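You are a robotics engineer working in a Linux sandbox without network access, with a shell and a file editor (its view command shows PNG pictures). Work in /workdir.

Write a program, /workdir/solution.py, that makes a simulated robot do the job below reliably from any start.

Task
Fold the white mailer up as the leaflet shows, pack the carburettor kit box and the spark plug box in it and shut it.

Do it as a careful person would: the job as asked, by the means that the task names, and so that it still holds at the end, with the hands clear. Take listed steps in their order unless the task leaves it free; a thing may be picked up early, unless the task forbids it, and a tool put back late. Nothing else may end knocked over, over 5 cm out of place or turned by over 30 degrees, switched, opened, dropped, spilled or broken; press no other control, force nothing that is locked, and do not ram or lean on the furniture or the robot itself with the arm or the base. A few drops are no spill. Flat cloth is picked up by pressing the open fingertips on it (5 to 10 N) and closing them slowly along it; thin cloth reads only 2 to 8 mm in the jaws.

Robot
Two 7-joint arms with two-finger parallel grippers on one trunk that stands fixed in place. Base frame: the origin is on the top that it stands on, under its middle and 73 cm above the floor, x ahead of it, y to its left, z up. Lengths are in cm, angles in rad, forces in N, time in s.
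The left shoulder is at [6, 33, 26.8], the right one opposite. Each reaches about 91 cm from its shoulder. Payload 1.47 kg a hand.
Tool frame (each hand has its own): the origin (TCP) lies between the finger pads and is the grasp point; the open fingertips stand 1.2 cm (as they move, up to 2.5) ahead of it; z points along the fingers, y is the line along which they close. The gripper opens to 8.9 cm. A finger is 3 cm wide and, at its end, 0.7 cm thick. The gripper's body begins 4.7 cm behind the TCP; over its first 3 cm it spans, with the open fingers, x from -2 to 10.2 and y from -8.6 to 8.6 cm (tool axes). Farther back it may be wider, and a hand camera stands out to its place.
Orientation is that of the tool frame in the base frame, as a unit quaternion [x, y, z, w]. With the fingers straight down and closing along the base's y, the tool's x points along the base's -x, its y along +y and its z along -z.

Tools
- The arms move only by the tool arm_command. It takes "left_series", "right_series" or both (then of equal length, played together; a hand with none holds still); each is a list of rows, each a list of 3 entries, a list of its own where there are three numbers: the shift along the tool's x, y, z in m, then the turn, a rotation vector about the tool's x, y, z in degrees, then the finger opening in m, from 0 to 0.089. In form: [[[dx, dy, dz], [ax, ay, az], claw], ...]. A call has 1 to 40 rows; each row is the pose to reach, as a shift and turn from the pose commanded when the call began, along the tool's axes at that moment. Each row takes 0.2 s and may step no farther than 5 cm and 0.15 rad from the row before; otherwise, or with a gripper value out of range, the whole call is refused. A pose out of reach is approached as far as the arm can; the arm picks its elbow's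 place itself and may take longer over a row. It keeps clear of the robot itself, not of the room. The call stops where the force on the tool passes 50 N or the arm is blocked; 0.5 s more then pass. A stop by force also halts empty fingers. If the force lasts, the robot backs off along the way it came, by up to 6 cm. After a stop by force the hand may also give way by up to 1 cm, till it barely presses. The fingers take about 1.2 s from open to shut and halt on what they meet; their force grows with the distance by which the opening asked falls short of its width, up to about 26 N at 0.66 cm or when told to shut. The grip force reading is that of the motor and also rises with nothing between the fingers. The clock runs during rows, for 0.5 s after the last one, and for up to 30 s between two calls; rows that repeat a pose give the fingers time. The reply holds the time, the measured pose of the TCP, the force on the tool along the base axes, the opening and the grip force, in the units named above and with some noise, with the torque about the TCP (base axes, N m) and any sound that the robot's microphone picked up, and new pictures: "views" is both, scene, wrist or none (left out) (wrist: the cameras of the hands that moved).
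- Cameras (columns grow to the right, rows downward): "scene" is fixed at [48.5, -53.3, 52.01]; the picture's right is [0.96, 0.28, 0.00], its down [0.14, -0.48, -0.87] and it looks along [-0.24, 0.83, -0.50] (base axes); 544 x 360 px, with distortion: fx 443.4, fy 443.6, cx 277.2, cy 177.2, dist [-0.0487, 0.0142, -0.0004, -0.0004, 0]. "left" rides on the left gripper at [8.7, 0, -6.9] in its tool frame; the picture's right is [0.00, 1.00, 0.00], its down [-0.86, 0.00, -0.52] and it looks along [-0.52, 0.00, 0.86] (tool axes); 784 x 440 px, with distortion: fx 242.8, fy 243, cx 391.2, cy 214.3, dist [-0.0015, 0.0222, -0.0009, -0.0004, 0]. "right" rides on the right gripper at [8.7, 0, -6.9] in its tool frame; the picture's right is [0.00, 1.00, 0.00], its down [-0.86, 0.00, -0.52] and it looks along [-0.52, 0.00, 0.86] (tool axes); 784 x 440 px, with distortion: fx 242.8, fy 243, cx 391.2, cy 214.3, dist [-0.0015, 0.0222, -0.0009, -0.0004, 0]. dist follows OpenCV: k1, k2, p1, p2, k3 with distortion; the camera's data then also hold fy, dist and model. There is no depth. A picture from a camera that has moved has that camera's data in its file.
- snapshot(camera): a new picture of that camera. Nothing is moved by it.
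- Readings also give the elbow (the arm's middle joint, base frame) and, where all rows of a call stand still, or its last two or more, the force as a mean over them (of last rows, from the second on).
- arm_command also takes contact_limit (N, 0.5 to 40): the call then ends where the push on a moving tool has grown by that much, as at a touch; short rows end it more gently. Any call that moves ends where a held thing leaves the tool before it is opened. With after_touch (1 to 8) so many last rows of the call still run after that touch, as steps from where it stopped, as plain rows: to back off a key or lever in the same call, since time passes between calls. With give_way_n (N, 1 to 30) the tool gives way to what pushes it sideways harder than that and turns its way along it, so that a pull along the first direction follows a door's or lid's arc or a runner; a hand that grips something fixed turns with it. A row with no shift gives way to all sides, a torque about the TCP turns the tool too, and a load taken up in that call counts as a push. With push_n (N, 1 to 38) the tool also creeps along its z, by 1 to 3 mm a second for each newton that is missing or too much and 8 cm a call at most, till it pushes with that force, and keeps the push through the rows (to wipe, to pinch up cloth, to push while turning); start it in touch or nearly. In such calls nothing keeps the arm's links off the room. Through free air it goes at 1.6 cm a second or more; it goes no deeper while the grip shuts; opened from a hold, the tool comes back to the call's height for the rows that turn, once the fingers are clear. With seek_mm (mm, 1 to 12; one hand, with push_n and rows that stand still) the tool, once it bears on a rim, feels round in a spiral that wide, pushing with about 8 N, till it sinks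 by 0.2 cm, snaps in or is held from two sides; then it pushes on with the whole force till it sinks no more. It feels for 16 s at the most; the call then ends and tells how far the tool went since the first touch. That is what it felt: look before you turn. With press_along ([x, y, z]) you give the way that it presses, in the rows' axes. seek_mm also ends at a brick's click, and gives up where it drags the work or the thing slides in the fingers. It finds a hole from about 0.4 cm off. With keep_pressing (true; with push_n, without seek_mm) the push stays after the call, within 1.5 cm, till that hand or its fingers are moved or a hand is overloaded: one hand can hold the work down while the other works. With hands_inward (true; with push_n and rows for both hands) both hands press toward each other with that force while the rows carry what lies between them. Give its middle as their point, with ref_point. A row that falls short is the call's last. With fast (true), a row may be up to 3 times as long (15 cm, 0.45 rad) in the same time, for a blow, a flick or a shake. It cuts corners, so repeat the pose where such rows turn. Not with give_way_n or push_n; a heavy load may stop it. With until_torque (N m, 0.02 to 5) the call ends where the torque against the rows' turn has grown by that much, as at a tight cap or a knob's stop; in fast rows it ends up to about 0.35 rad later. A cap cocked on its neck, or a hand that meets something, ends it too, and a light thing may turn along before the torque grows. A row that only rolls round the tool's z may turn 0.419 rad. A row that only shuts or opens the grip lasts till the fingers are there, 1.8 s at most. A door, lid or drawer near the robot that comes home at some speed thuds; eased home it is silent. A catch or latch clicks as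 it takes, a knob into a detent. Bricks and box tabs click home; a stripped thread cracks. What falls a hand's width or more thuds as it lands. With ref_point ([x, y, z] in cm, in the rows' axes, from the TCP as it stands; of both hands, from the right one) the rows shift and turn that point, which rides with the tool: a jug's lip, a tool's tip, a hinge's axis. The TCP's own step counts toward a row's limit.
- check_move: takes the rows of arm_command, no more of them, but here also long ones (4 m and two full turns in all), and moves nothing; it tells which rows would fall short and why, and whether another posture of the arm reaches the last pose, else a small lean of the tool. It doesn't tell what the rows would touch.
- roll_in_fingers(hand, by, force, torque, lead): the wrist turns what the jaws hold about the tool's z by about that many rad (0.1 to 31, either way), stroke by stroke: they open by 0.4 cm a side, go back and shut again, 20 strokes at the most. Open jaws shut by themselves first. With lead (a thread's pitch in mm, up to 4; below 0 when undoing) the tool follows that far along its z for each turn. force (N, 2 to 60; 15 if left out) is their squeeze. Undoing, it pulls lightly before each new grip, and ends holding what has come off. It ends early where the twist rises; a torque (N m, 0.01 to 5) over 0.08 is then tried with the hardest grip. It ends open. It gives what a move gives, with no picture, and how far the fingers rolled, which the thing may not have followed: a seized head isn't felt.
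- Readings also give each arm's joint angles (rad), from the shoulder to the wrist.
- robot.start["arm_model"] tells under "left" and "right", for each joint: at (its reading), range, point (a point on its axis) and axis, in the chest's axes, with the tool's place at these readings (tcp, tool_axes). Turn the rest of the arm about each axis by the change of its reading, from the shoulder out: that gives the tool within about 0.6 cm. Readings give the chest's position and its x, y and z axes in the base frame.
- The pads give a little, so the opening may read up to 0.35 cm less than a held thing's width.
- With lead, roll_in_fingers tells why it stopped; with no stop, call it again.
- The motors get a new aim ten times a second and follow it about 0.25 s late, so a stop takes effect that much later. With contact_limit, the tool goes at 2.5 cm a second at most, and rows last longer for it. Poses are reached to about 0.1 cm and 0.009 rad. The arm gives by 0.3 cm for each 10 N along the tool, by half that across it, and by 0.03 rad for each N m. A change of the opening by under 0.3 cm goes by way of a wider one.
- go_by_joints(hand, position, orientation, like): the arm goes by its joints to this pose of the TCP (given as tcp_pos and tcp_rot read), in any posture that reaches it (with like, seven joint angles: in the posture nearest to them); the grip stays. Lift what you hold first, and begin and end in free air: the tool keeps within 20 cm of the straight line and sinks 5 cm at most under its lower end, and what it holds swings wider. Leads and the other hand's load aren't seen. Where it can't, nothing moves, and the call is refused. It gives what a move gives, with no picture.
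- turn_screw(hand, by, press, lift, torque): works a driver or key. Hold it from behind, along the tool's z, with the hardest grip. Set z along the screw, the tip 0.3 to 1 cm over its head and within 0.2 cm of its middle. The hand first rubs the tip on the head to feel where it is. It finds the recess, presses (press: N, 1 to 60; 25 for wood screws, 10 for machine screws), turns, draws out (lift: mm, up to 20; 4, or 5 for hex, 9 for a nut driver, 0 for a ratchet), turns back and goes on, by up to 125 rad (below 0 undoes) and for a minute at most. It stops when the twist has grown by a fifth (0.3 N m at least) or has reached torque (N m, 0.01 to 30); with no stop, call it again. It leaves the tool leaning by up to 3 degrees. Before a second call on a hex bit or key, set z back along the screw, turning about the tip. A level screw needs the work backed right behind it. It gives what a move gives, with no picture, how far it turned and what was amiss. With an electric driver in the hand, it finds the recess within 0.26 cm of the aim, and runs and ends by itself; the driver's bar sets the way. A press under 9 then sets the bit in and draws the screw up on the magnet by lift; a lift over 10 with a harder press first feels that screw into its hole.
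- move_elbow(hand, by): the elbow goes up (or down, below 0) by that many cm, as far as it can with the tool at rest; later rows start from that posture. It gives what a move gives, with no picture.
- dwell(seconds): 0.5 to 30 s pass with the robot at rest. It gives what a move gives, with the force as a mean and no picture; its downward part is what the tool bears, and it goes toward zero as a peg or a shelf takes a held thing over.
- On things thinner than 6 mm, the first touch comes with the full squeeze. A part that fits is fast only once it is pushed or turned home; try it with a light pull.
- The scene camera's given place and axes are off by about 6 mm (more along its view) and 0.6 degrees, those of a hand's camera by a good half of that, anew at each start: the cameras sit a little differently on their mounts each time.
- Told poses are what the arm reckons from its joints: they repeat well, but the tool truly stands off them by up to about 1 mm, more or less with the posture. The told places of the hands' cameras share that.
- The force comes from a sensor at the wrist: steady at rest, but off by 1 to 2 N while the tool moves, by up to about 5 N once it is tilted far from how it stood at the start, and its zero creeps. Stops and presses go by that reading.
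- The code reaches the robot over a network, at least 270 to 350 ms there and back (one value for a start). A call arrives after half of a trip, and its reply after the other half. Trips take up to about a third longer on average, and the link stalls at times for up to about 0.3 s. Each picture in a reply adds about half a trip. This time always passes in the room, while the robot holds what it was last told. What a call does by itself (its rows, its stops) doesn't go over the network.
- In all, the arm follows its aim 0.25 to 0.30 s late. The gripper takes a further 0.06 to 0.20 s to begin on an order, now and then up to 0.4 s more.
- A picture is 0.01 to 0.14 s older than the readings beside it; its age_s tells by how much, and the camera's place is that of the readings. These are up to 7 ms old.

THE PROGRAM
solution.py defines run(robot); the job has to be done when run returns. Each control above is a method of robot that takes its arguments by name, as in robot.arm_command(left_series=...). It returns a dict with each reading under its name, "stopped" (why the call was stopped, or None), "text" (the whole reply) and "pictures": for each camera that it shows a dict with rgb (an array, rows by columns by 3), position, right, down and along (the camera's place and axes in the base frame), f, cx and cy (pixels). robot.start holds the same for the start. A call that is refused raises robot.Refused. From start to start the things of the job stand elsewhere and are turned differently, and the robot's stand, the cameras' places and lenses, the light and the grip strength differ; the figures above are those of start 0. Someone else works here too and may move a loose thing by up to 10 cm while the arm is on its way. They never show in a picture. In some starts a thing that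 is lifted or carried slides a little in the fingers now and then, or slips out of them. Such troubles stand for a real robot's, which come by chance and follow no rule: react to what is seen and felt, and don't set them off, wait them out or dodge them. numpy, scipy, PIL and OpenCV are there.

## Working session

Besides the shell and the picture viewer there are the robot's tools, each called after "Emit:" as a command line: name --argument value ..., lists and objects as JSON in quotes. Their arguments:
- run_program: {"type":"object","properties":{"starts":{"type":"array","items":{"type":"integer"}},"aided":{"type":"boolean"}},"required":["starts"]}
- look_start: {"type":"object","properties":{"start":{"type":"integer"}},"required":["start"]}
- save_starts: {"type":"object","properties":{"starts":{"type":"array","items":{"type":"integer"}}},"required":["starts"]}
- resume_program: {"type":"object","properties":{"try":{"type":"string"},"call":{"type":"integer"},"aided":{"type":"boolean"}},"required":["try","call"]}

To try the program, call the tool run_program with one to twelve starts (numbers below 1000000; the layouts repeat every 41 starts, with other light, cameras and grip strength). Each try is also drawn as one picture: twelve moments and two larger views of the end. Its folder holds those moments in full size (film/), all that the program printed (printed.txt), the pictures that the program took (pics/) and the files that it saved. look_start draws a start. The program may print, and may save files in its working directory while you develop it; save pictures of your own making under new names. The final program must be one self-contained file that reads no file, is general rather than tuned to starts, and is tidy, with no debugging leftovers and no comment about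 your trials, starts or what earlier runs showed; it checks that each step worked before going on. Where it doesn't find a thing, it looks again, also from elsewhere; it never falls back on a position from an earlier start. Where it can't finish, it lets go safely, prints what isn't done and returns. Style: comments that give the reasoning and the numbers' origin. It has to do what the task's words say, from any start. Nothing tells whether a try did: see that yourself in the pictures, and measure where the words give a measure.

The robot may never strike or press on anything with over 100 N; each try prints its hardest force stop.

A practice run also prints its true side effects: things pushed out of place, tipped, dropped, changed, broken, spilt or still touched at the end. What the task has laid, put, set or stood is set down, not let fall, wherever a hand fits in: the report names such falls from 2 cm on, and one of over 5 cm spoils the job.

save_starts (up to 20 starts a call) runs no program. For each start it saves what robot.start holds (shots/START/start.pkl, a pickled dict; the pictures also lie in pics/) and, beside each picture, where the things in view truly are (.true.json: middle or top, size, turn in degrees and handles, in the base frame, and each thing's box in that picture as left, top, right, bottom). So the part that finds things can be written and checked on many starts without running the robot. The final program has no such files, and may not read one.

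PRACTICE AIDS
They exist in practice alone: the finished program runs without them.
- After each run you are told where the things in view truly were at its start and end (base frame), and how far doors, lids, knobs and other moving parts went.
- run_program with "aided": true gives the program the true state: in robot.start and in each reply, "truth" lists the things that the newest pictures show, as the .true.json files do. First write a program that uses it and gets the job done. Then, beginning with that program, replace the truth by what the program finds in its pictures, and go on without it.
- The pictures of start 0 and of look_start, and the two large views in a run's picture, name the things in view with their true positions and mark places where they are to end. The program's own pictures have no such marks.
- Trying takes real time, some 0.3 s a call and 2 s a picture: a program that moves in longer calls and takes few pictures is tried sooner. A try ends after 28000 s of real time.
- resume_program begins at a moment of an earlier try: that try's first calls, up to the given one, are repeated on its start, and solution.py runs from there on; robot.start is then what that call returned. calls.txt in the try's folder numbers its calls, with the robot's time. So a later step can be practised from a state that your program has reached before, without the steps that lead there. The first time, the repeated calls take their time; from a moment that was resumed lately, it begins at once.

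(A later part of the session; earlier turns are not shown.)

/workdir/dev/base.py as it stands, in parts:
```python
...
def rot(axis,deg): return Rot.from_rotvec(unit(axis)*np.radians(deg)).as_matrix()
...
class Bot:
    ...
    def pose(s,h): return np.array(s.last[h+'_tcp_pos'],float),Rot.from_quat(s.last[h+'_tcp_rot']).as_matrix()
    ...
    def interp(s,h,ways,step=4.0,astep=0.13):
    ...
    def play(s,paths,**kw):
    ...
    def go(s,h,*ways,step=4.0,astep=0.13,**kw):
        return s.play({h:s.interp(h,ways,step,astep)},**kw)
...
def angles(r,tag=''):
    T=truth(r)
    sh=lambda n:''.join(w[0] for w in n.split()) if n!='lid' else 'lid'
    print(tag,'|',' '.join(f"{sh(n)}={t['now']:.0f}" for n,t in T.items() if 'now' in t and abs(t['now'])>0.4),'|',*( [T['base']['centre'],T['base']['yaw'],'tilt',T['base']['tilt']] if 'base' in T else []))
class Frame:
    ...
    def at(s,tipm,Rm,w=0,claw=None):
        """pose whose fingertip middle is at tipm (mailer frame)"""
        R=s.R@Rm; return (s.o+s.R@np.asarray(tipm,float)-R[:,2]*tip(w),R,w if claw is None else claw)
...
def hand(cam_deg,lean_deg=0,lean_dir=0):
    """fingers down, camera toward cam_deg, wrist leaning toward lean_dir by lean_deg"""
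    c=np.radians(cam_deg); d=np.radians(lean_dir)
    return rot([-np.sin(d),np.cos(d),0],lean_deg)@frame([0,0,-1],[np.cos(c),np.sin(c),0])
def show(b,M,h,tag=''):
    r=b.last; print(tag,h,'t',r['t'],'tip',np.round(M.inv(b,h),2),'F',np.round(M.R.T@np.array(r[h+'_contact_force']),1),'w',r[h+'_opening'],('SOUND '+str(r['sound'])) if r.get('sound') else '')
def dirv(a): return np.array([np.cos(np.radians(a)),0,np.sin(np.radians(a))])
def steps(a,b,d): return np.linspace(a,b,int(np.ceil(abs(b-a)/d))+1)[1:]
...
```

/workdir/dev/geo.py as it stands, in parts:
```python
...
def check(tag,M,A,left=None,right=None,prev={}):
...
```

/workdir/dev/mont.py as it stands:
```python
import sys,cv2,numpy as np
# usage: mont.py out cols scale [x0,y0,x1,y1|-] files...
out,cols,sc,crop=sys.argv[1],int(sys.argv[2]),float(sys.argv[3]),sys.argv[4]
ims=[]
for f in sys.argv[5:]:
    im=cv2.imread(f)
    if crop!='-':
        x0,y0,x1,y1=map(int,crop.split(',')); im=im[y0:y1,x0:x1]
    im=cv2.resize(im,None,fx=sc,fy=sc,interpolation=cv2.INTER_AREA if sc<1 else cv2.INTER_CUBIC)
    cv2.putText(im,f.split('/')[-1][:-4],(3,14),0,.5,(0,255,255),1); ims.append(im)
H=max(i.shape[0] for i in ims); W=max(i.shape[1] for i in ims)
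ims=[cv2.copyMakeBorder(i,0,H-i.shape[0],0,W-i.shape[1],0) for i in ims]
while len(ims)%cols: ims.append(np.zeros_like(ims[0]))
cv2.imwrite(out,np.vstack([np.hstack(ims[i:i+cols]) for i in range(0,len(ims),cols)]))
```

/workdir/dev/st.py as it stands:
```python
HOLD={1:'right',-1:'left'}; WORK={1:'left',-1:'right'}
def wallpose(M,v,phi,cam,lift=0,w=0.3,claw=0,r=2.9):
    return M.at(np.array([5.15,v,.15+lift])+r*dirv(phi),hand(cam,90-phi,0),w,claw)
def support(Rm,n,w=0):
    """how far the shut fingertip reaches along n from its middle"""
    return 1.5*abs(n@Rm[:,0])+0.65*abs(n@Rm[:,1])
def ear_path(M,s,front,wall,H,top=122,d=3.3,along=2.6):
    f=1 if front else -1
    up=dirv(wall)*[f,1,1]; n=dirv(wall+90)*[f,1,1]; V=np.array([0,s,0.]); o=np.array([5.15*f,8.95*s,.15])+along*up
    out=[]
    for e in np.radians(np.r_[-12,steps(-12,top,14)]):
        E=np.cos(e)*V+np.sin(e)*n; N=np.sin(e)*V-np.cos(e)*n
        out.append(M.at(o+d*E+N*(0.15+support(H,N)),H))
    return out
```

```bash
cd /workdir; cat >> dev/st.py <<'E'
def side_pt(s,u,v,z): return np.array([u,s*v,z])
def side_path(M,s,u=0):
    """tip under the flap end, up, over the top"""
    up=[];over=[]
    for be in steps(5,90,9):
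        H=hand(0,np.interp(be,[45,90],[45,15]),90*s); a=np.radians(be); n=side_pt(s,0,np.sin(a),-np.cos(a))
        up.append(M.at(side_pt(s,u,9.3+11.5*np.cos(a),.15+11.5*np.sin(a))+n*(.15+support(H,n)),H))
    for g in steps(0,95,12):
        H=hand(0,np.interp(g,[0,60],[15,0]),90*s); a=np.radians(g); n=side_pt(s,0,np.cos(a),np.sin(a)); r=np.interp(g,[0,90],[5,3.2])
        over.append(M.at(side_pt(s,u,9.3-r*np.sin(a),6.45+r*np.cos(a))+n*(.15+support(H,n)),H))
    return up,over
def straddle(M,s,vin,vout,z,u=0,claw=None):
    return M.at(side_pt(s,u,(vin+vout)/2,z),hand(0),vout-vin,claw)
def rolled(M,pose,s,deg,v0=-16):
    Q=M.R@rot([s,0,0],deg)@M.R.T; c=M.o+M.R@np.array([0,s*v0,0])
    return (c+Q@(pose[0]-c),Q@pose[1],pose[2])
E
cat > dev/e9.py <<'E'
def run(robot):
    b=Bot(robot); M=Frame([30.8,1.7],87); A='right'; B='left'; v=-4.5
    hb=np.array([-5.15,v,.15])
    def pinch(M,th,phi,w=0.3,claw=0,ln=25):
        return M.at(hb+10.3*dirv(th)+2.9*dirv(phi),rot([0,1,0],90-phi)@hand(90,ln,270),w,claw)
    b.go(A,pinch(M,95,90,4,4,0),pinch(M,90,90,4,4),pinch(M,90,90),(None,))
    HB=hand(270,35,180)
    b.go(B,M.at([-13,6,6],HB),M.at([-12,16,16],hand(300,15,180)),M.at([-2,27,16],hand(0,10,0)))
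    M=Frame([36,0],90)
    b.go(A,pinch(M,90,90),*[pinch(M,t,max(t,55)) for t in steps(90,0,7)])
    M=Frame([31,-4],65)
    r=b.go(A,pinch(M,0,55),*[pinch(M,0,p) for p in steps(55,112,7)],(None,),(None,),*[pinch(M,0,p) for p in steps(112,90,7)],views='wrist'); show(b,M,A,'front'); angles(r)
    s=1; H=hand(0,45,90)
    P=ear_path(M,s,True,90,H)
    r=b.go(B,M.at([9,18,10],H),*P,(None,),(None,),views='wrist'); show(b,M,B,'front ear'); angles(r)
    P=ear_path(M,s,False,48,H,along=3.6)
    r=b.go(B,M.at([1,17,6],H),M.at([-9,17,4],H),*P,(None,),(None,),views='both'); show(b,M,B,'back ear'); angles(r)
    b.go(B,M.at([-4,17,7],H),M.at([0,26,7],H),M.at([0,25,1.1],H))
    r=b.go(A,rolled(M,pinch(M,0,90),s,6),views='both'); angles(r,'rolled')
    b.go(B,M.at([0,21,1.1],H))
    up,over=side_path(M,s)
    b.play({B:b.interp(B,up[:1]*3),A:b.interp(A,[pinch(M,0,90)])})
    r=b.go(B,*up[1:6],views='both'); show(b,M,B,'half up'); angles(r)
    r=b.go(B,*up[6:],views='both'); show(b,M,B,'up'); angles(r)
    r=b.go(B,*over,views='both'); show(b,M,B,'over'); angles(r)
    r=b.go(B,*[straddle(M,s,6.2,6.2+w,6.5) for w in (.6,1.2,1.8,2.4,3,3.6)],(None,),(None,),views='both'); show(b,M,B,'opened'); angles(r)
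    r=b.go(B,straddle(M,s,6.2,9.8,3.3),step=.8,views='both'); show(b,M,B,'down'); angles(r)
    r=b.go(B,*[straddle(M,s,9.5-w,9.5,3.3) for w in (3,2.4,1.8,1.3)],straddle(M,s,8.5,9.45,3.3,claw=0),(None,),(None,),views='both'); show(b,M,B,'shut'); angles(r); print(r['text'][-400:])
    r=b.go(B,straddle(M,s,7.5,10.5,3.3),(None,),straddle(M,s,7.5,10.5,12),views='both'); show(b,M,B,'left'); angles(r)
    p=pinch(M,0,90,4,4)
    r=b.go(A,p,(None,),(p[0]-8*p[1][:,2],p[1],4),views='both'); show(b,M,A,'left'); angles(r)
E
cat > dev/c2.py <<'E'
import sys; sys.path.insert(0,'/workdir/dev')
from geo import *
exec(open('/workdir/dev/st.py').read())
v=-4.5; hb=np.array([-5.15,v,.15])
def pinch(M,th,phi,w=0.3,claw=0,ln=25):
    return M.at(hb+10.3*dirv(th)+2.9*dirv(phi),rot([0,1,0],90-phi)@hand(90,ln,270),w,claw)
M=Frame([31,-4],65); A=pinch(M,0,90); H=hand(0,45,90); s=1
S=dict(fw=90,bw=48)
P=ear_path(M,s,True,90,H); check('fe',M,dict(S,rfe=120),P[-1],A)
P=ear_path(M,s,False,48,H,along=3.6); check('be0',M,S,P[0],A); check('be',M,dict(S,rbe=120),P[-1],A)
S.update(rfe=90,rbe=90)
up,over=side_path(M,s); check('u0',M,dict(S,row=20),up[0],A); check('u1',M,dict(S,row=90),up[-1],A); check('o',M,dict(S,row=90,rwt=90),over[-1],A)
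check('st',M,dict(S,row=90,rwt=90,riw=50),straddle(M,s,6.2,9.8,3.3),A)
E
python dev/c2.py; cat dev/base.py dev/st.py dev/e9.py > solution.py
```

```text
fe
   l q=[0.4, 0.3, 0.1, 2.4, 1.1, 0.9, -0.9] lim4=0.77 fix=(-0.6, 'cam/leaflet') card=(2.4, 'link/rfe') floor=3.5
   r q=[1.8, -0.3, -1.2, 3.0, 0.5, -0.1, -1.0] lim4=0.21 fix=(7.1, 'finger/leaflet') card=(0.3, 'link/fw') floor=6.4 arms=(9.6, 'body/cam')
be0
   l q=[0.3, 0.1, 0.0, 2.7, 1.2, 0.9, -1.1] lim4=0.44 fix=(3.7, 'cam/leaflet') card=(1.1, 'body/rlw') floor=2.2
   r q=[1.8, -0.3, -1.2, 3.0, 0.5, -0.1, -1.0] lim4=0.21 fix=(7.1, 'finger/leaflet') card=(0.3, 'link/fw') floor=6.4 arms=(17.2, 'body/cam')
be
   l q=[0.4, 0.0, 0.0, 2.6, 1.2, 0.9, -1.0] lim4=0.53 fix=(3.3, 'cam/leaflet') card=(3.7, 'link/rbe') floor=5.8
   r q=[1.8, -0.3, -1.2, 3.0, 0.5, -0.1, -1.0] lim4=0.21 fix=(7.1, 'finger/leaflet') card=(0.3, 'link/fw') floor=6.4 arms=(10.9, 'body/cam')
u0
   l q=[0.0, 0.3, 0.1, 2.4, 0.9, 1.0, -1.0] lim4=0.80 fix=(-1.8, 'body/leaflet') card=(1.1, 'link/riw') floor=2.9
   r q=[1.8, -0.3, -1.2, 3.0, 0.5, -0.1, -1.0] lim4=0.21 fix=(7.1, 'finger/leaflet') card=(0.3, 'link/fw') floor=6.4 arms=(21.5, 'body/cam')
u1
   l q=[0.7, -0.1, -0.0, 2.5, 0.4, 0.8, -0.1] lim4=0.68 fix=(4.2, 'cam/leaflet') card=(2.2, 'link/riw') floor=15.0
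   r q=[1.8, -0.3, -1.2, 3.0, 0.5, -0.1, -1.0] lim4=0.21 fix=(7.1, 'finger/leaflet') card=(0.3, 'link/fw') floor=6.4 arms=(6.7, 'body/cam')
o
   l q=[0.9, 0.1, -0.0, 2.4, -0.0, 0.7, 0.4] lim4=0.74 fix=(4.6, 'cam/leaflet') card=(3.6, 'link/riw') floor=10.2
   r q=[1.8, -0.3, -1.2, 3.0, 0.5, -0.1, -1.0] lim4=0.21 fix=(7.1, 'finger/leaflet') card=(0.3, 'link/fw') floor=6.4 arms=(0.9, 'body/cam')
st
   l q=[0.8, 0.1, -0.0, 2.5, -0.0, 0.6, 0.4] lim4=0.70 fix=(2.6, 'cam/leaflet') card=(1.2, 'link/row') floor=7.1
   r q=[1.8, -0.3, -1.2, 3.0, 0.5, -0.1, -1.0] lim4=0.21 fix=(7.1, 'finger/leaflet') card=(0.3, 'link/fw') floor=6.4 arms=(2.2, 'body/cam')
```

```bash
cd /workdir; sed -i 's/M=Frame(\[31,-4\],65)/M=Frame([32,-2],70)/; s/v=-4.5$/v=-5.3/' dev/e9.py; grep -n "v=-5.3\|32,-2" dev/e9.py; cat dev/base.py dev/st.py dev/e9.py > solution.py
```

```text
2:    b=Bot(robot); M=Frame([30.8,1.7],87); A='right'; B='left'; v=-5.3
11:    M=Frame([32,-2],70)
```

Emit:
resume_program --try "022_start13" --call 23 --aided true

```text
start 13: the program ran to its end; ended at 104 s after 18 calls; force stops 0; side effects: none; picture: runs/027_start13/film.png
truly, at the start (base frame, cm): white mailer middle [30.9, 1.8, 0.2], turned 87.0 degrees; carburettor kit box middle [17.1, 23.5, 0.9], turned 7.0 degrees; white mailer inside top [30.5, 1.8, 0.3], turned 87.0 degrees; spark plug box middle [11.0, -16.7, 1.1], turned 167.0 degrees; white mailer left front ear middle [38.3, -9.9, 0.2], turned to -0.0 degrees (shut 90.0, open 0.0); white mailer left outer wall middle [30.1, -10.7, 0.2], turned to -0.0 degrees (shut 90.0, open 0.0); white mailer left wall top middle [29.9, -14.1, 0.2], turned to -0.0 degrees (shut 90.0, open 0.0); white mailer left inner wall middle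 [29.7, -17.5, 0.2], turned to -0.0 degrees (shut 90.0, open 0.0); white mailer front wall middle [39.1, 1.3, 0.2], turned to -0.0 degrees (shut 90.0, open 0.0); white mailer right inner wall middle [32.0, 21.2, 0.2], turned to -0.0 degrees (shut 90.0, open 0.0); white mailer left back ear middle [22.1, -9.0, 0.2], turned to 0.0 degrees (shut 90.0, open 0.0); white mailer right wall top middle [31.8, 17.8, 0.2], turned to -0.0 degrees (shut 90.0, open 0.0); white mailer right front ear middle [39.6, 12.6, 0.2], turned to -0.0 degrees (shut 90.0, open 0.0); white mailer right outer wall middle [31.6, 14.3, 0.2], turned to -0.0 degrees (shut 90.0, open 0.0); white mailer back wall middle [22.6, 2.3, 0.2], turned to -0.0 degrees (shut 90.0, open 0.0); white mailer right back ear middle [23.4, 13.5, 0.2], turned to 0.0 degrees (shut 90.0, open 0.0)
truly, at the end (base frame, cm): white mailer middle [30.6, -1.2, 0.2], turned 68.0 degrees; carburettor kit box middle [17.1, 23.5, 0.9], turned 7.0 degrees; white mailer inside top [30.2, -1.1, 0.3], turned 68.0 degrees; spark plug box middle [11.0, -16.7, 1.1], turned 167.0 degrees; white mailer left front ear middle [32.8, -14.2, 2.6], turned to 0.0 degrees (shut 90.0, open 0.0); white mailer right front ear middle [39.4, 6.3, 3.7], turned to 55.7 degrees (shut 90.0, open 0.0); white mailer right back ear middle [29.0, 10.2, 3.7], turned to 63.6 degrees (shut 90.0, open 0.0); white mailer front wall middle [37.1, -3.8, 2.7], turned to 54.5 degrees (shut 90.0, open 0.0); white mailer right outer wall middle [35.2, 10.4, 0.2], turned to -0.0 degrees (shut 90.0, open 0.0); white mailer left outer wall middle [26.0, -12.8, 0.2], turned to 0.5 degrees (shut 90.0, open 0.0); white mailer right lid wing middle [22.6, 13.3, 8.5], turned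 to 0.3 degrees (shut 90.0, open 0.0); white mailer left wall top middle [24.7, -16.1, 0.2], turned to 1.2 degrees (shut 90.0, open 0.0); white mailer right wall top middle [36.5, 13.6, 0.3], turned to 26.9 degrees (shut 90.0, open 0.0); white mailer right inner wall middle [37.6, 16.4, 1.8], turned to -0.7 degrees (shut 90.0, open 0.0); white mailer back wall middle [23.8, 1.5, 2.5], turned to 47.5 degrees (shut 90.0, open 0.0); white mailer left inner wall middle [23.4, -19.2, 0.4], turned to 1.0 degrees (shut 90.0, open 0.0)
truly, parts that move: white mailer left front ear turns from 90 (shut) to 0 (open) degrees: -0 at the start, -0 to -0 on the way, 0 at the end; white mailer left outer wall turns from 90 (shut) to 0 (open) degrees: -0 at the start, -0 to 2.9 on the way, 0.5 at the end; white mailer left wall top turns from 90 (shut) to 0 (open) degrees: -0 at the start, -0 to 1.8 on the way, 1.2 at the end; white mailer left inner wall turns from 90 (shut) to 0 (open) degrees: -0 at the start, -0 to 1 on the way, 1 at the end; white mailer front wall turns from 90 (shut) to 0 (open) degrees: -0 at the start, -0 to 89.5 on the way, 54.5 at the end; white mailer right inner wall turns from 90 (shut) to 0 (open) degrees: -0 at the start, -0.7 to 10.6 on the way, -0.7 at the end; white mailer left back ear turns from 90 (shut) to 0 (open) degrees: 0 at the start, 0 to 0.1 on the way, 0.1 at the end; white mailer right wall top turns from 90 (shut) to 0 (open) degrees: -0 at the start, -0 to 27 on the way, 26.9 at the end
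front right t 65.7 tip [ 5.11 -5.35  3.05] F [-1.8  1.1  6.9] w 0.32 
 | fw=89 bw=47 | [31.9, -1.9, 0.2] 70.0 tilt 0
front ear left t 71.3 tip [1.61 8.54 2.16] F [0.1 2.4 0.2] w 0.0 
 | rfe=117 fw=89 bw=47 | [31.9, -1.9, 0.2] 70.0 tilt 0
back ear left t 76.4 tip [-5.09  8.21  4.52] F [0.2 1.5 0.9] w 0.0 
 | rbe=121 fw=90 rfe=61 bw=50 | [31.9, -1.9, 0.2] 70.0 tilt 0
rolled | fw=88 low=3 lwt=2 bw=48 liw=1 rfe=61 rbe=64 | [31.9, -2.0, 1.5] 70.0 tilt 6
half up left t 84.9 tip [1.000e-02 1.649e+01 8.680e+00] F [0.1 0.5 0.5] w 0.0 
 | fw=89 riw=-1 low=1 rwt=27 rfe=61 lwt=1 rbe=64 bw=48 liw=1 | [31.9, -1.8, 0.2] 70.0 tilt 0
up left t 86.9 tip [ 0.03 10.12 11.12] F [ 0.1 -0.2  0.7] w 0.0 
 | fw=90 low=1 rfe=61 rbe=64 lwt=1 rwt=27 bw=48 riw=-1 | [31.9, -1.8, 0.2] 70.0 tilt 0
over left t 89.7 tip [-0.02  6.23  5.78] F [0.1 0.  0.9] w 0.0 
 | fw=90 rfe=61 rbe=64 low=1 bw=48 lwt=1 rwt=27 | [31.9, -1.8, 0.2] 70.0 tilt 0
opened left t 92.5 tip [-0.04  8.15  5.95] F [0.1 0.3 0.5] w 3.55 
 | rfe=61 fw=90 rbe=64 low=1 rwt=27 lwt=1 bw=48 riw=-1 | [31.9, -1.8, 0.2] 70.0 tilt 0
down left t 94.6 tip [-0.01  8.12  2.69] F [-0.   0.1  0.9] w 3.55 
 | rfe=61 rbe=64 fw=90 rwt=27 low=1 bw=48 riw=-1 lwt=1 | [31.9, -1.8, 0.2] 70.0 tilt 0
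shut left t 97.6 tip [0.01 9.06 2.8 ] F [0.1 0.1 0.8] w 0.0 
 | rfe=61 rbe=64 fw=90 rwt=27 low=1 riw=-1 lwt=1 bw=48 | [31.9, -1.8, 0.2] 70.0 tilt 0
 0.7, 3.5]
right_mean force: [-0.5, 0.77, 3.47]
right_ft_torque: [-0.15, 0.22, -0.01]
right_opening: 0.32
right_finger_force: 25.1
right_joint angles: [2.389, 0.365, -1.656, 2.726, 1.56, 0.539, -1.857]
right_elbow: [2.3, -22.29, 54.3]
left joints allow a turn about the tool's z of: [3.316, -3.491]
chest position: [-0.01, -0.01, 26.81]
chest axes: [[1.0, 0.0, 0.0], [0.0, 1.0, 0.0], [0.0, 0.0, 1.0]]
left left t 100.4 tip [1.000e-02 9.140e+00 1.148e+01] F [0.3 0.2 0.6] w 3.01 
 | fw=90 low=1 rfe=56 rbe=64 lwt=1 bw=48 liw=1 rwt=27 | [31.9, -1.8, 0.2] 70.0 tilt 0
left right t 103.2 tip [ 5.08 -8.72 10.24] F [-0.3  0.5  0.3] w 4.0 
 | rfe=56 rbe=64 fw=54 low=0 lwt=1 rwt=27 riw=-1 bw=48 liw=1 | [30.6, -1.2, 0.2] 68.0 tilt 0
```

```bash
cd /workdir; ls runs/027_start13/pics | grep png | tr '\n' ' '; python dev/mont.py /tmp/m.png 3 0.6 - $(ls runs/027_start13/pics/*left.png | sed -n 2,7p)
```

```text
032_right.png 038_right.png 040_left.png 042_left.png 042_scene.png 044_right.png 044_scene.png 047_left.png 047_scene.png 048_left.png 048_scene.png 049_left.png 049_scene.png 050_left.png 050_scene.png 051_left.png 051_scene.png 052_left.png 052_scene.png 053_left.png 053_scene.png 054_right.png 054_scene.png 
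```

View /workdir/runs/027_start13/film.png

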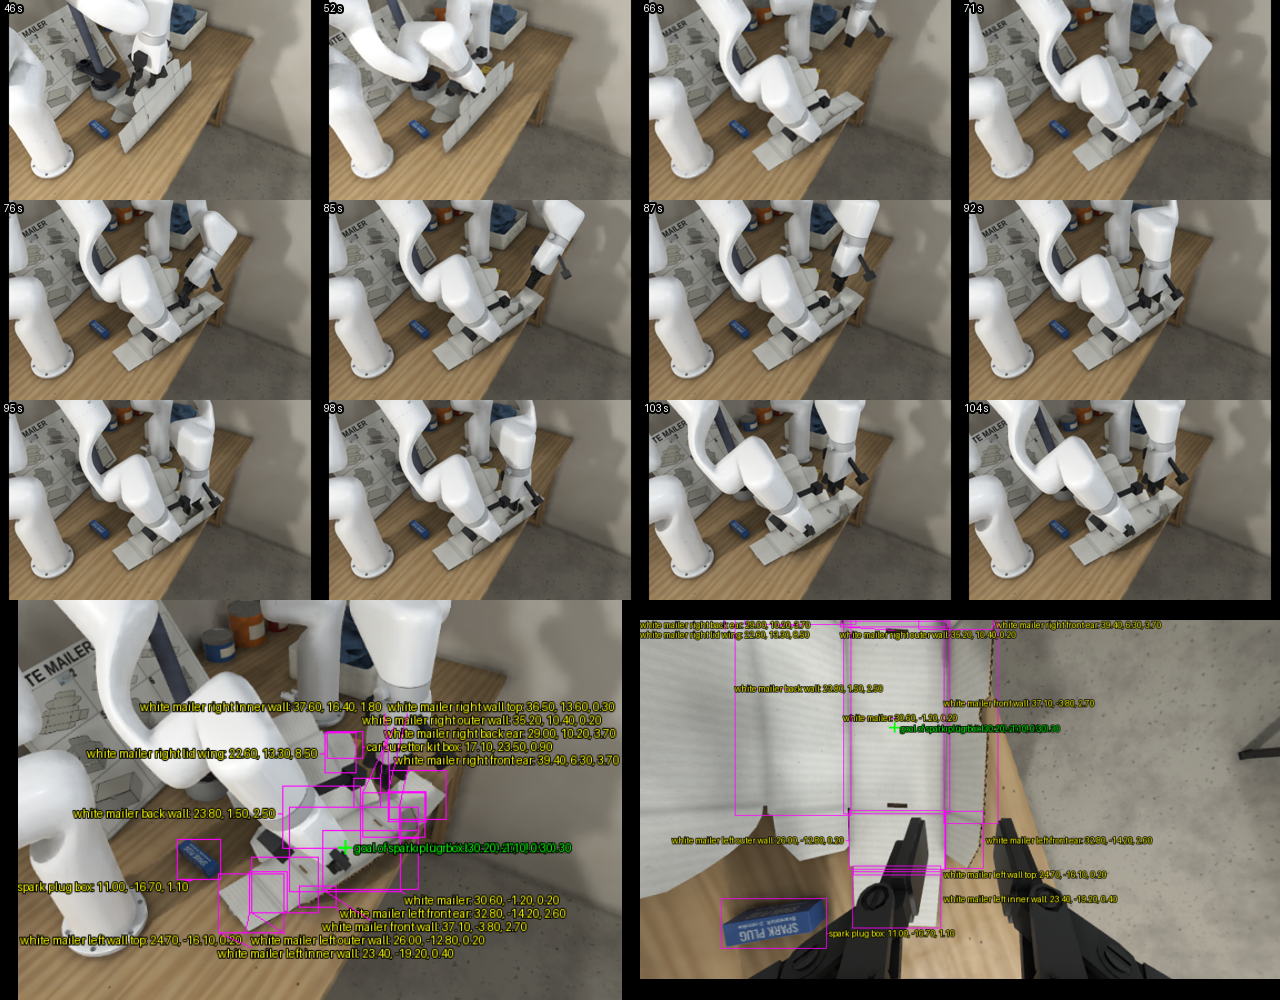

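```bash
cd /workdir; sed -n 24,45p runs/027_start13/calls.txt | tr '\n' ';'
cat > dev/e10.py <<'E'
def run(robot):
    b=Bot(robot); A='right'; B='left'; v=-5.3; b.claw[A]=0; b.claw[B]=0
    hb=np.array([-5.15,v,.15])
    def pinch(M,th,phi,w=0.3,claw=0,ln=25):
        return M.at(hb+10.3*dirv(th)+2.9*dirv(phi),rot([0,1,0],90-phi)@hand(90,ln,270),w,claw)
    M=Frame([32,-2],70); s=1; H=hand(0,45,90)
    r=b.go(A,*[pinch(M,0,p) for p in steps(90,55,7)],rolled(M,pinch(M,0,55),s,6),views='wrist'); angles(r,'rolled')
    b.go(B,M.at([0,21,1.1],H))
    up,over=side_path(M,s)
    r=b.play({B:b.interp(B,up[:1]*3),A:b.interp(A,[pinch(M,0,55)])},views='wrist'); angles(r)
    r=b.go(B,*up[1:5],views='wrist'); show(b,M,B,'half up'); angles(r)
    r=b.go(B,*up[5:],views='wrist'); show(b,M,B,'up'); angles(r)
    r=b.go(A,*[pinch(M,0,p) for p in steps(55,91,7)],views='both'); show(b,M,A,'fw'); angles(r)
    r=b.go(B,*over,views='both'); show(b,M,B,'over'); angles(r)
    r=b.go(B,*[straddle(M,s,6.2,6.2+w,6.5) for w in (.6,1.2,1.8,2.4,3,3.6)],(None,),(None,),views='wrist'); show(b,M,B,'opened'); angles(r)
    r=b.go(B,straddle(M,s,6.2,9.8,3.3),step=.8,views='both'); show(b,M,B,'down'); angles(r)
    r=b.go(B,*[straddle(M,s,9.5-w,9.5,3.3) for w in (3,2.4,1.8,1.3)],straddle(M,s,8.5,9.45,3.3,claw=0),(None,),(None,),views='both'); show(b,M,B,'shut'); angles(r); print([l for l in r['text'].split('\n') if 'sound' in l or 'click' in l])
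    r=b.go(B,straddle(M,s,7.5,10.5,3.3),(None,),straddle(M,s,7.5,10.5,12),views='both'); show(b,M,B,'left'); angles(r)
    p=pinch(M,0,90,4,4)
    r=b.go(A,p,(None,),(p[0]-8*p[1][:,2],p[1],4),views='wrist'); show(b,M,A,'left'); angles(r)
E
cat dev/base.py dev/st.py dev/e10.py > solution.py
```

```text
24 52.3 s arm_command;25 56.5 s arm_command;26 60.5 s arm_command;27 65.7 s arm_command;28 71.3 s arm_command;29 76.4 s arm_command;30 79.2 s arm_command;31 80.2 s arm_command;32 81.6 s arm_command;33 83.0 s arm_command;34 84.9 s arm_command;35 86.9 s arm_command;36 89.7 s arm_command;37 92.5 s arm_command;38 94.6 s arm_command;39 97.6 s arm_command;40 100.4 s arm_command;41 103.2 s arm_command;
```

Emit:
resume_program --try "027_start13" --call 30 --aided true

```text
start 13: the program ran to its end; ended at 104 s after 12 calls; force stops 3, the hardest at 76 N; side effects: mailer right inner is still touched; picture: runs/028_start13/film.png
truly, at the start (base frame, cm): white mailer middle [30.9, 1.8, 0.2], turned 87.0 degrees; carburettor kit box middle [17.1, 23.5, 0.9], turned 7.0 degrees; white mailer inside top [30.5, 1.8, 0.3], turned 87.0 degrees; spark plug box middle [11.0, -16.7, 1.1], turned 167.0 degrees; white mailer left front ear middle [38.3, -9.9, 0.2], turned to -0.0 degrees (shut 90.0, open 0.0); white mailer left outer wall middle [30.1, -10.7, 0.2], turned to -0.0 degrees (shut 90.0, open 0.0); white mailer left wall top middle [29.9, -14.1, 0.2], turned to -0.0 degrees (shut 90.0, open 0.0); white mailer left inner wall middle [29.7, -17.5, 0.2], turned to -0.0 degrees (shut 90.0, open 0.0); white mailer front wall middle [39.1, 1.3, 0.2], turned to -0.0 degrees (shut 90.0, open 0.0); white mailer right inner wall middle [32.0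, 21.2, 0.2], turned to -0.0 degrees (shut 90.0, open 0.0); white mailer left back ear middle [22.1, -9.0, 0.2], turned to 0.0 degrees (shut 90.0, open 0.0); white mailer right wall top middle [31.8, 17.8, 0.2], turned to -0.0 degrees (shut 90.0, open 0.0); white mailer right front ear middle [39.6, 12.6, 0.2], turned to -0.0 degrees (shut 90.0, open 0.0); white mailer right outer wall middle [31.6, 14.3, 0.2], turned to -0.0 degrees (shut 90.0, open 0.0); white mailer back wall middle [22.6, 2.3, 0.2], turned to -0.0 degrees (shut 90.0, open 0.0); white mailer right back ear middle [23.4, 13.5, 0.2], turned to 0.0 degrees (shut 90.0, open 0.0)
truly, at the end (base frame, cm): white mailer middle [32.2, -2.0, 0.2], turned 69.0 degrees; carburettor kit box middle [17.1, 23.5, 0.9], turned 7.0 degrees; white mailer inside top [31.8, -1.9, 0.3], turned 69.0 degrees; spark plug box middle [11.0, -16.7, 1.1], turned 167.0 degrees; white mailer right wall top middle [35.8, 7.4, 6.5], turned to 74.4 degrees (shut 90.0, open 0.0); white mailer right inner wall middle [34.6, 4.4, 5.8], turned to 41.1 degrees (shut 90.0, open 0.0); white mailer right outer wall middle [35.7, 7.2, 3.3], turned to 79.9 degrees (shut 90.0, open 0.0); white mailer right front ear middle [38.2, 5.4, 3.2], turned to 88.3 degrees (shut 90.0, open 0.0); white mailer right back ear middle [30.0, 8.8, 3.8], turned to 81.5 degrees (shut 90.0, open 0.0); white mailer left front ear middle [33.1, -14.4, 3.2], turned to 0.1 degrees (shut 90.0, open 0.0); white mailer front wall middle [37.1, -3.9, 3.3], turned to 87.9 degrees (shut 90.0, open 0.0); white mailer back wall middle [25.2, 0.6, 2.3], turned to 42.5 degrees (shut 90.0, open 0.0); white mailer left outer wall middle [27.8, -13.7, 0.2], turned to 0.6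 degrees (shut 90.0, open 0.0); white mailer right lid wing middle [23.3, 12.6, 7.8], turned to 0.3 degrees (shut 90.0, open 0.0); white mailer left wall top middle [26.6, -17.0, 0.2], turned to 1.2 degrees (shut 90.0, open 0.0); white mailer lid middle [19.6, 2.7, 7.8], turned to -0.3 degrees (shut 90.0, open 0.0)
truly, parts that move: white mailer left front ear turns from 90 (shut) to 0 (open) degrees: -0 at the start, -0 to 0.1 on the way, 0.1 at the end; white mailer left outer wall turns from 90 (shut) to 0 (open) degrees: -0 at the start, -0 to 2.7 on the way, 0.6 at the end; white mailer left wall top turns from 90 (shut) to 0 (open) degrees: -0 at the start, -0 to 1.9 on the way, 1.2 at the end; white mailer left inner wall turns from 90 (shut) to 0 (open) degrees: -0 at the start, -0 to 1.4 on the way, 1.3 at the end; white mailer front wall turns from 90 (shut) to 0 (open) degrees: -0 at the start, -0 to 91.2 on the way, 87.9 at the end; white mailer right inner wall turns from 90 (shut) to 0 (open) degrees: -0 at the start, -0 to 44.5 on the way, 41.1 at the end; white mailer left back ear turns from 90 (shut) to 0 (open) degrees: 0 at the start, 0 to 0.1 on the way, 0.1 at the end; white mailer right wall top turns from 90 (shut) to 0 (open) degrees: -0 at the start, -0 to 93.6 on the way, 74.4 at the end
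rolled | fw=54 low=3 lwt=2 liw=1 rfe=61 bw=47 rbe=64 | [32.0, -1.9, 1.6] 70.0 tilt 6
 | riw=8 rwt=9 fw=55 row=14 low=1 lwt=1 rfe=61 rbe=64 liw=1 bw=47 | [32.0, -1.8, 0.2] 70.0 tilt 0
half up left t 86.3 tip [-0.05 17.65  8.1 ] F [-0.2  1.   0.2] w 0.0 
 | riw=6 fw=55 rwt=7 row=45 low=1 rfe=61 rbe=64 lwt=1 liw=1 | [32.1, -1.7, 0.2] 70.0 tilt 0
up left t 88.3 tip [-1.000e-02  9.990e+00  1.164e+01] F [0.3 1.1 0.5] w 0.0 
 | riw=7 fw=55 rwt=8 row=86 low=1 rfe=87 rbe=87 lwt=1 liw=1 | [32.1, -1.8, 0.2] 70.0 tilt 0
fw right t 90.6 tip [ 5.09 -5.37  3.04] F [ 0.2 -0.2  2.7] w 0.29 
 | riw=5 fw=91 rwt=6 low=1 row=87 rfe=89 rbe=88 lwt=1 bw=46 | [32.0, -1.9, 0.2] 70.0 tilt 0
over left t 93.3 tip [-0.    6.07  6.43] F [ 0.4 -0.1  2.6] w 0.0 
 | riw=11 rwt=87 row=86 fw=91 rfe=89 rbe=86 low=1 bw=43 lwt=1 | [32.0, -1.8, 0.2] 70.0 tilt 0
opened left t 96.1 tip [0.   7.97 6.55] F [ 0.3 -0.8  3. ] w 3.55 
 | riw=12 rwt=93 row=75 rfe=88 fw=91 rbe=77 low=1 lwt=1 bw=43 | [32.0, -1.8, 0.2] 70.0 tilt 0
STOP stopped in row 5 (left hand): the force on the tool passed its limit at 59 N (the readings
down left t 98.0 tip [0.08 7.94 6.49] F [-3.3  1.4  7.9] w 3.55 
 | riw=14 rwt=92 row=75 rfe=88 fw=91 rbe=77 low=1 lwt=1 bw=43 | [32.1, -1.9, 0.2] 70.0 tilt 0
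STOP stopped in row 2 (left hand): the force on the tool passed its limit at 76 N (the readings
shut left t 99.5 tip [0.23 7.79 6.48] F [-2.6  1.7  9.2] w 3.39 
 | riw=11 rwt=94 row=77 rfe=89 fw=91 rbe=79 low=1 lwt=1 bw=43 | [32.2, -2.0, 0.2] 69.0 tilt 0
[]
STOP stopped in row 3 (left hand): the force on the tool passed its limit at 58 N (the readings
left left t 101.1 tip [0.48 8.25 5.92] F [1.  0.2 3.4] w 3.17 
 | rwt=73 riw=44 row=81 rfe=89 fw=91 rbe=82 low=1 lwt=1 bw=42 | [32.2, -2.0, 0.2] 69.0 tilt 0
left right t 103.2 tip [ 5.27 -8.87 10.28] F [-0.2  0.6  0.3] w 4.0 
 | rwt=74 riw=41 row=80 rfe=88 rbe=82 fw=88 bw=42 low=1 lwt=1 | [32.2, -2.0, 0.2] 69.0 tilt 0
```

```bash
cd /workdir; sed -n 30,45p runs/028_start13/calls.txt | tr '\n' ';'
cat >> dev/st.py <<'E'
def jaws(M,s,pin,pout,u=0,claw=None):
    pin=np.array(pin,float); pout=np.array(pout,float); d=pout-pin; m=(pin+pout)/2
    return M.at(side_pt(s,u,*m),hand(0,np.degrees(np.arctan2(-d[1],d[0])),90*s),np.linalg.norm(d),claw)
def roll_path(M,s,u=0):
    K=np.array([[7.0,8.95,7.02,8.93],[7.0,8.95,10.5,5.45],[7.0,8.95,10.5,5.45],[6.0,6.8,9.6,3.7],[5.8,5.0,9.55,3.4],[6.6,3.4,9.5,3.2],[8.0,3.2,9.5,3.2]])
    out=[]
    for a,c,n in zip(K,K[1:],(6,2,4,4,4,3)): out.append([jaws(M,s,k[:2],k[2:],u) for k in np.linspace(a,c,n+1)[1:]])
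    return out
E
cat > dev/e11.py <<'E'
def run(robot):
    b=Bot(robot); A='right'; B='left'; v=-5.3; b.claw[A]=0; b.claw[B]=0
    hb=np.array([-5.15,v,.15])
    def pinch(M,th,phi,w=0.3,claw=0,ln=25):
        return M.at(hb+10.3*dirv(th)+2.9*dirv(phi),rot([0,1,0],90-phi)@hand(90,ln,270),w,claw)
    M=Frame([32,-1.9],70); s=1; H=hand(0,45,90)
    r=b.go(B,M.at([0,9.9,11],H),M.at([0,8.5,10],H),M.at([0,7,8.95],H),views='wrist'); show(b,M,B,'45'); angles(r)
    P=roll_path(M,s)
    for k in (P[0]+P[1],P[2],P[3],P[4],P[5]):
        r=b.go(B,*k,views='wrist',contact_limit=25); show(b,M,B); angles(r)
        if r['stopped']: break
    r=b.go(B,straddle(M,s,8.5,9.45,3.2,claw=0),(None,),(None,),views='both'); show(b,M,B,'shut'); angles(r); print([l for l in r['text'].split('\n') if 'sound' in l or 'click' in l])
    r=b.go(B,straddle(M,s,7.5,10.5,3.3),(None,),(None,),views='both'); show(b,M,B,'opened'); angles(r)
E
cat dev/base.py dev/st.py dev/e11.py > solution.py
```

```text
30 79.2 s arm_command;31 81.3 s arm_command;32 82.7 s arm_command;33 84.2 s arm_command;34 86.3 s arm_command;35 88.3 s arm_command;36 90.6 s arm_command;37 93.3 s arm_command;38 96.1 s arm_command;39 98.0 s arm_command;40 99.5 s arm_command;41 101.1 s arm_command;42 103.2 s arm_command;
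```

Emit:
resume_program --try "028_start13" --call 36 --aided true

```text
start 13: the program ran to its end; ended at 108 s after 8 calls; force stops 0; side effects: mailer front is still touched; mailer right inner is still touched; picture: runs/029_start13/film.png
truly, at the start (base frame, cm): white mailer middle [30.9, 1.8, 0.2], turned 87.0 degrees; carburettor kit box middle [17.1, 23.5, 0.9], turned 7.0 degrees; white mailer inside top [30.5, 1.8, 0.3], turned 87.0 degrees; spark plug box middle [11.0, -16.7, 1.1], turned 167.0 degrees; white mailer left front ear middle [38.3, -9.9, 0.2], turned to -0.0 degrees (shut 90.0, open 0.0); white mailer left outer wall middle [30.1, -10.7, 0.2], turned to -0.0 degrees (shut 90.0, open 0.0); white mailer left wall top middle [29.9, -14.1, 0.2], turned to -0.0 degrees (shut 90.0, open 0.0); white mailer left inner wall middle [29.7, -17.5, 0.2], turned to -0.0 degrees (shut 90.0, open 0.0); white mailer front wall middle [39.1, 1.3, 0.2], turned to -0.0 degrees (shut 90.0, open 0.0); white mailer right inner wall middle [32.0, 21.2, 0.2], turned to -0.0 degrees (shut 90.0, open 0.0); white mailer left back ear middle [22.1, -9.0, 0.2], turned to 0.0 degrees (shut 90.0, open 0.0); white mailer right wall top middle [31.8, 17.8, 0.2], turned to -0.0 degrees (shut 90.0, open 0.0); white mailer right front ear middle [39.6, 12.6, 0.2], turned to -0.0 degrees (shut 90.0, open 0.0); white mailer right outer wall middle [31.6, 14.3, 0.2], turned to -0.0 degrees (shut 90.0, open 0.0); white mailer back wall middle [22.6, 2.3, 0.2], turned to -0.0 degrees (shut 90.0, open 0.0); white mailer right back ear middle [23.4, 13.5, 0.2], turned to 0.0 degrees (shut 90.0, open 0.0)
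truly, at the end (base frame, cm): white mailer middle [32.0, -1.8, 0.2], turned 70.0 degrees; carburettor kit box middle [17.1, 23.5, 0.9], turned 7.0 degrees; white mailer inside top [31.6, -1.6, 0.3], turned 70.0 degrees; spark plug box middle [11.0, -16.7, 1.1], turned 167.0 degrees; white mailer right wall top middle [35.1, 6.8, 6.4], turned to 97.4 degrees (shut 90.0, open 0.0); white mailer right outer wall middle [35.3, 7.0, 3.3], turned to 89.0 degrees (shut 90.0, open 0.0); white mailer right inner wall middle [34.6, 5.3, 3.6], turned to 60.4 degrees (shut 90.0, open 0.0); white mailer right front ear middle [37.8, 5.7, 3.1], turned to 89.4 degrees (shut 90.0, open 0.0); white mailer left front ear middle [32.9, -14.1, 3.2], turned to 0.1 degrees (shut 90.0, open 0.0); white mailer right back ear middle [29.6, 8.7, 3.8], turned to 88.7 degrees (shut 90.0, open 0.0); white mailer front wall middle [36.8, -3.5, 3.3], turned to 91.1 degrees (shut 90.0, open 0.0); white mailer left outer wall middle [27.7, -13.5, 0.2], turned to 0.7 degrees (shut 90.0, open 0.0); white mailer left wall top middle [26.5, -16.8, 0.2], turned to 1.2 degrees (shut 90.0, open 0.0); white mailer back wall middle [25.0, 0.8, 2.2], turned to 41.4 degrees (shut 90.0, open 0.0); white mailer left back ear middle [21.2, -9.8, 2.1], turned to 0.1 degrees (shut 90.0, open 0.0); white mailer right lid wing middle [22.9, 12.8, 7.6], turned to 0.3 degrees (shut 90.0, open 0.0)
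truly, parts that move: white mailer left front ear turns from 90 (shut) to 0 (open) degrees: -0 at the start, -0 to 0.1 on the way, 0.1 at the end; white mailer left outer wall turns from 90 (shut) to 0 (open) degrees: -0 at the start, -0 to 2.7 on the way, 0.7 at the end; white mailer left wall top turns from 90 (shut) to 0 (open) degrees: -0 at the start, -0 to 1.9 on the way, 1.2 at the end; white mailer left inner wall turns from 90 (shut) to 0 (open) degrees: -0 at the start, -0 to 1.4 on the way, 1.3 at the end; white mailer front wall turns from 90 (shut) to 0 (open) degrees: -0 at the start, -0 to 91.2 on the way, 91.1 at the end; white mailer right inner wall turns from 90 (shut) to 0 (open) degrees: -0 at the start, -0 to 64.1 on the way, 60.4 at the end; white mailer left back ear turns from 90 (shut) to 0 (open) degrees: 0 at the start, 0 to 0.1 on the way, 0.1 at the end; white mailer right wall top turns from 90 (shut) to 0 (open) degrees: -0 at the start, -0 to 99.7 on the way, 97.4 at the end
45 left t 93.2 tip [0.06 7.07 9.01] F [0.6 2.5 3.1] w 0.0 
 | riw=14 rwt=32 fw=91 row=90 rfe=90 rbe=92 low=1 lwt=1 bw=46 | [32.0, -1.9, 0.2] 70.0 tilt 0
 left t 95.9 tip [0.02 8.77 7.28] F [0.  1.1 3.1] w 4.96 
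 | rwt=35 riw=11 row=90 rfe=90 fw=91 rbe=91 low=1 lwt=1 bw=44 | [32.0, -1.8, 0.2] 70.0 tilt 0
 left t 98.3 tip [0.03 7.83 5.32] F [0.7 0.4 2.6] w 4.77 
 | rwt=75 riw=10 row=90 rfe=90 rbe=90 fw=91 low=1 lwt=1 bw=43 | [32.0, -1.8, 0.2] 70.0 tilt 0
 left t 100.3 tip [0.03 7.69 4.3 ] F [0.2 0.4 3.7] w 4.13 
 | rwt=100 riw=14 row=90 rfe=90 rbe=90 fw=91 low=1 lwt=1 bw=42 | [32.0, -1.8, 0.2] 70.0 tilt 0
 left t 102.3 tip [0.06 8.07 3.35] F [ 0.4 -0.2  2.1] w 2.91 
 | rwt=100 riw=45 row=90 rfe=90 rbe=90 fw=91 low=1 bw=41 lwt=1 | [32.0, -1.8, 0.2] 70.0 tilt 0
 left t 103.8 tip [0.05 8.59 3.3 ] F [-0.1 -2.5  3.2] w 2.05 
 | rwt=100 riw=60 row=90 rfe=90 rbe=89 fw=91 low=1 lwt=1 bw=41 | [32.0, -1.8, 0.2] 70.0 tilt 0
shut left t 105.5 tip [0.07 8.76 3.32] F [ 0.2 -4.   2.8] w 1.95 
 | rwt=97 riw=64 row=89 rfe=89 rbe=89 fw=91 low=1 lwt=1 bw=41 | [32.0, -1.7, 0.2] 70.0 tilt 0
[]
opened left t 108.1 tip [-0.04  9.01  3.29] F [-0.1 -1.4  1.3] w 3.04 
 | rwt=97 row=89 riw=60 rfe=89 rbe=89 fw=91 low=1 lwt=1 bw=41 | [32.0, -1.8, 0.2] 70.0 tilt 0
```

```bash
cd /workdir; ls runs/029_start13/pics | grep png | tr '\n' ' '; tail -9 runs/029_start13/calls.txt | tr '\n' ';'; python dev/mont.py /tmp/m.png 2 0.9 - $(ls runs/029_start13/pics/*left.png | tail -4)
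```

```text
055_right.png 055_scene.png 056_left.png 057_left.png 059_left.png 060_left.png 061_left.png 063_left.png 064_left.png 064_scene.png 065_left.png 065_scene.png 36 90.6 s arm_command;37 93.2 s arm_command;38 95.9 s arm_command;39 98.3 s arm_command;40 100.3 s arm_command;41 102.3 s arm_command;42 103.8 s arm_command;43 105.5 s arm_command;44 108.1 s arm_command;
```

View /tmp/m.png

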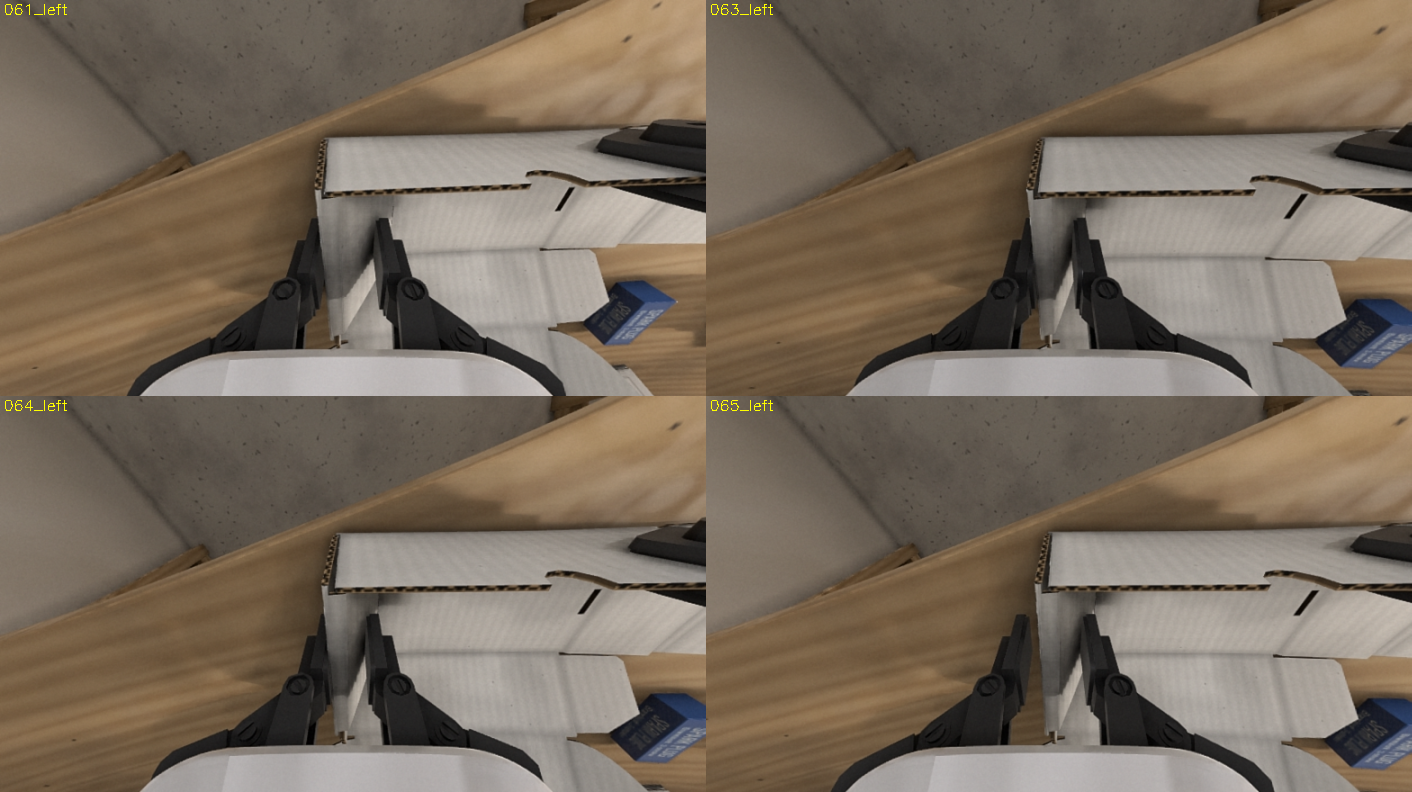

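```bash
cd /workdir; cat > dev/e12.py <<'E'
def run(robot):
    b=Bot(robot); A='right'; B='left'; v=-5.3; b.claw[A]=0
    M=Frame([32,-1.8],70); s=1
    snd=lambda r:print([l for l in r['text'].split('\n') if 'sound' in l or 'click' in l],r[B+'_finger_force'])
    r=b.go(B,straddle(M,s,6.2,9.55,3.2),straddle(M,s,6.2,9.55,.7),step=.7,contact_limit=25); show(b,M,B,'deep')
    r=b.go(B,straddle(M,s,6.9,9.5,.7),straddle(M,s,7.5,9.5,.7),straddle(M,s,8.1,9.5,.7),views='wrist'); show(b,M,B); angles(r); snd(r)
    r=b.go(B,straddle(M,s,8.5,9.45,.7,claw=0),(None,),(None,),views='wrist'); show(b,M,B,'shut'); angles(r); snd(r)
    r=b.go(B,straddle(M,s,8.5,9.45,1.2,claw=0),(None,),(None,),views='wrist'); show(b,M,B,'lift'); angles(r); snd(r)
    r=b.go(B,straddle(M,s,6.5,11.5,1.2),(None,),(None,),views='both'); show(b,M,B,'opened'); angles(r); snd(r)
E
cat dev/base.py dev/st.py dev/e12.py > solution.py
```

```text
(no output)
```

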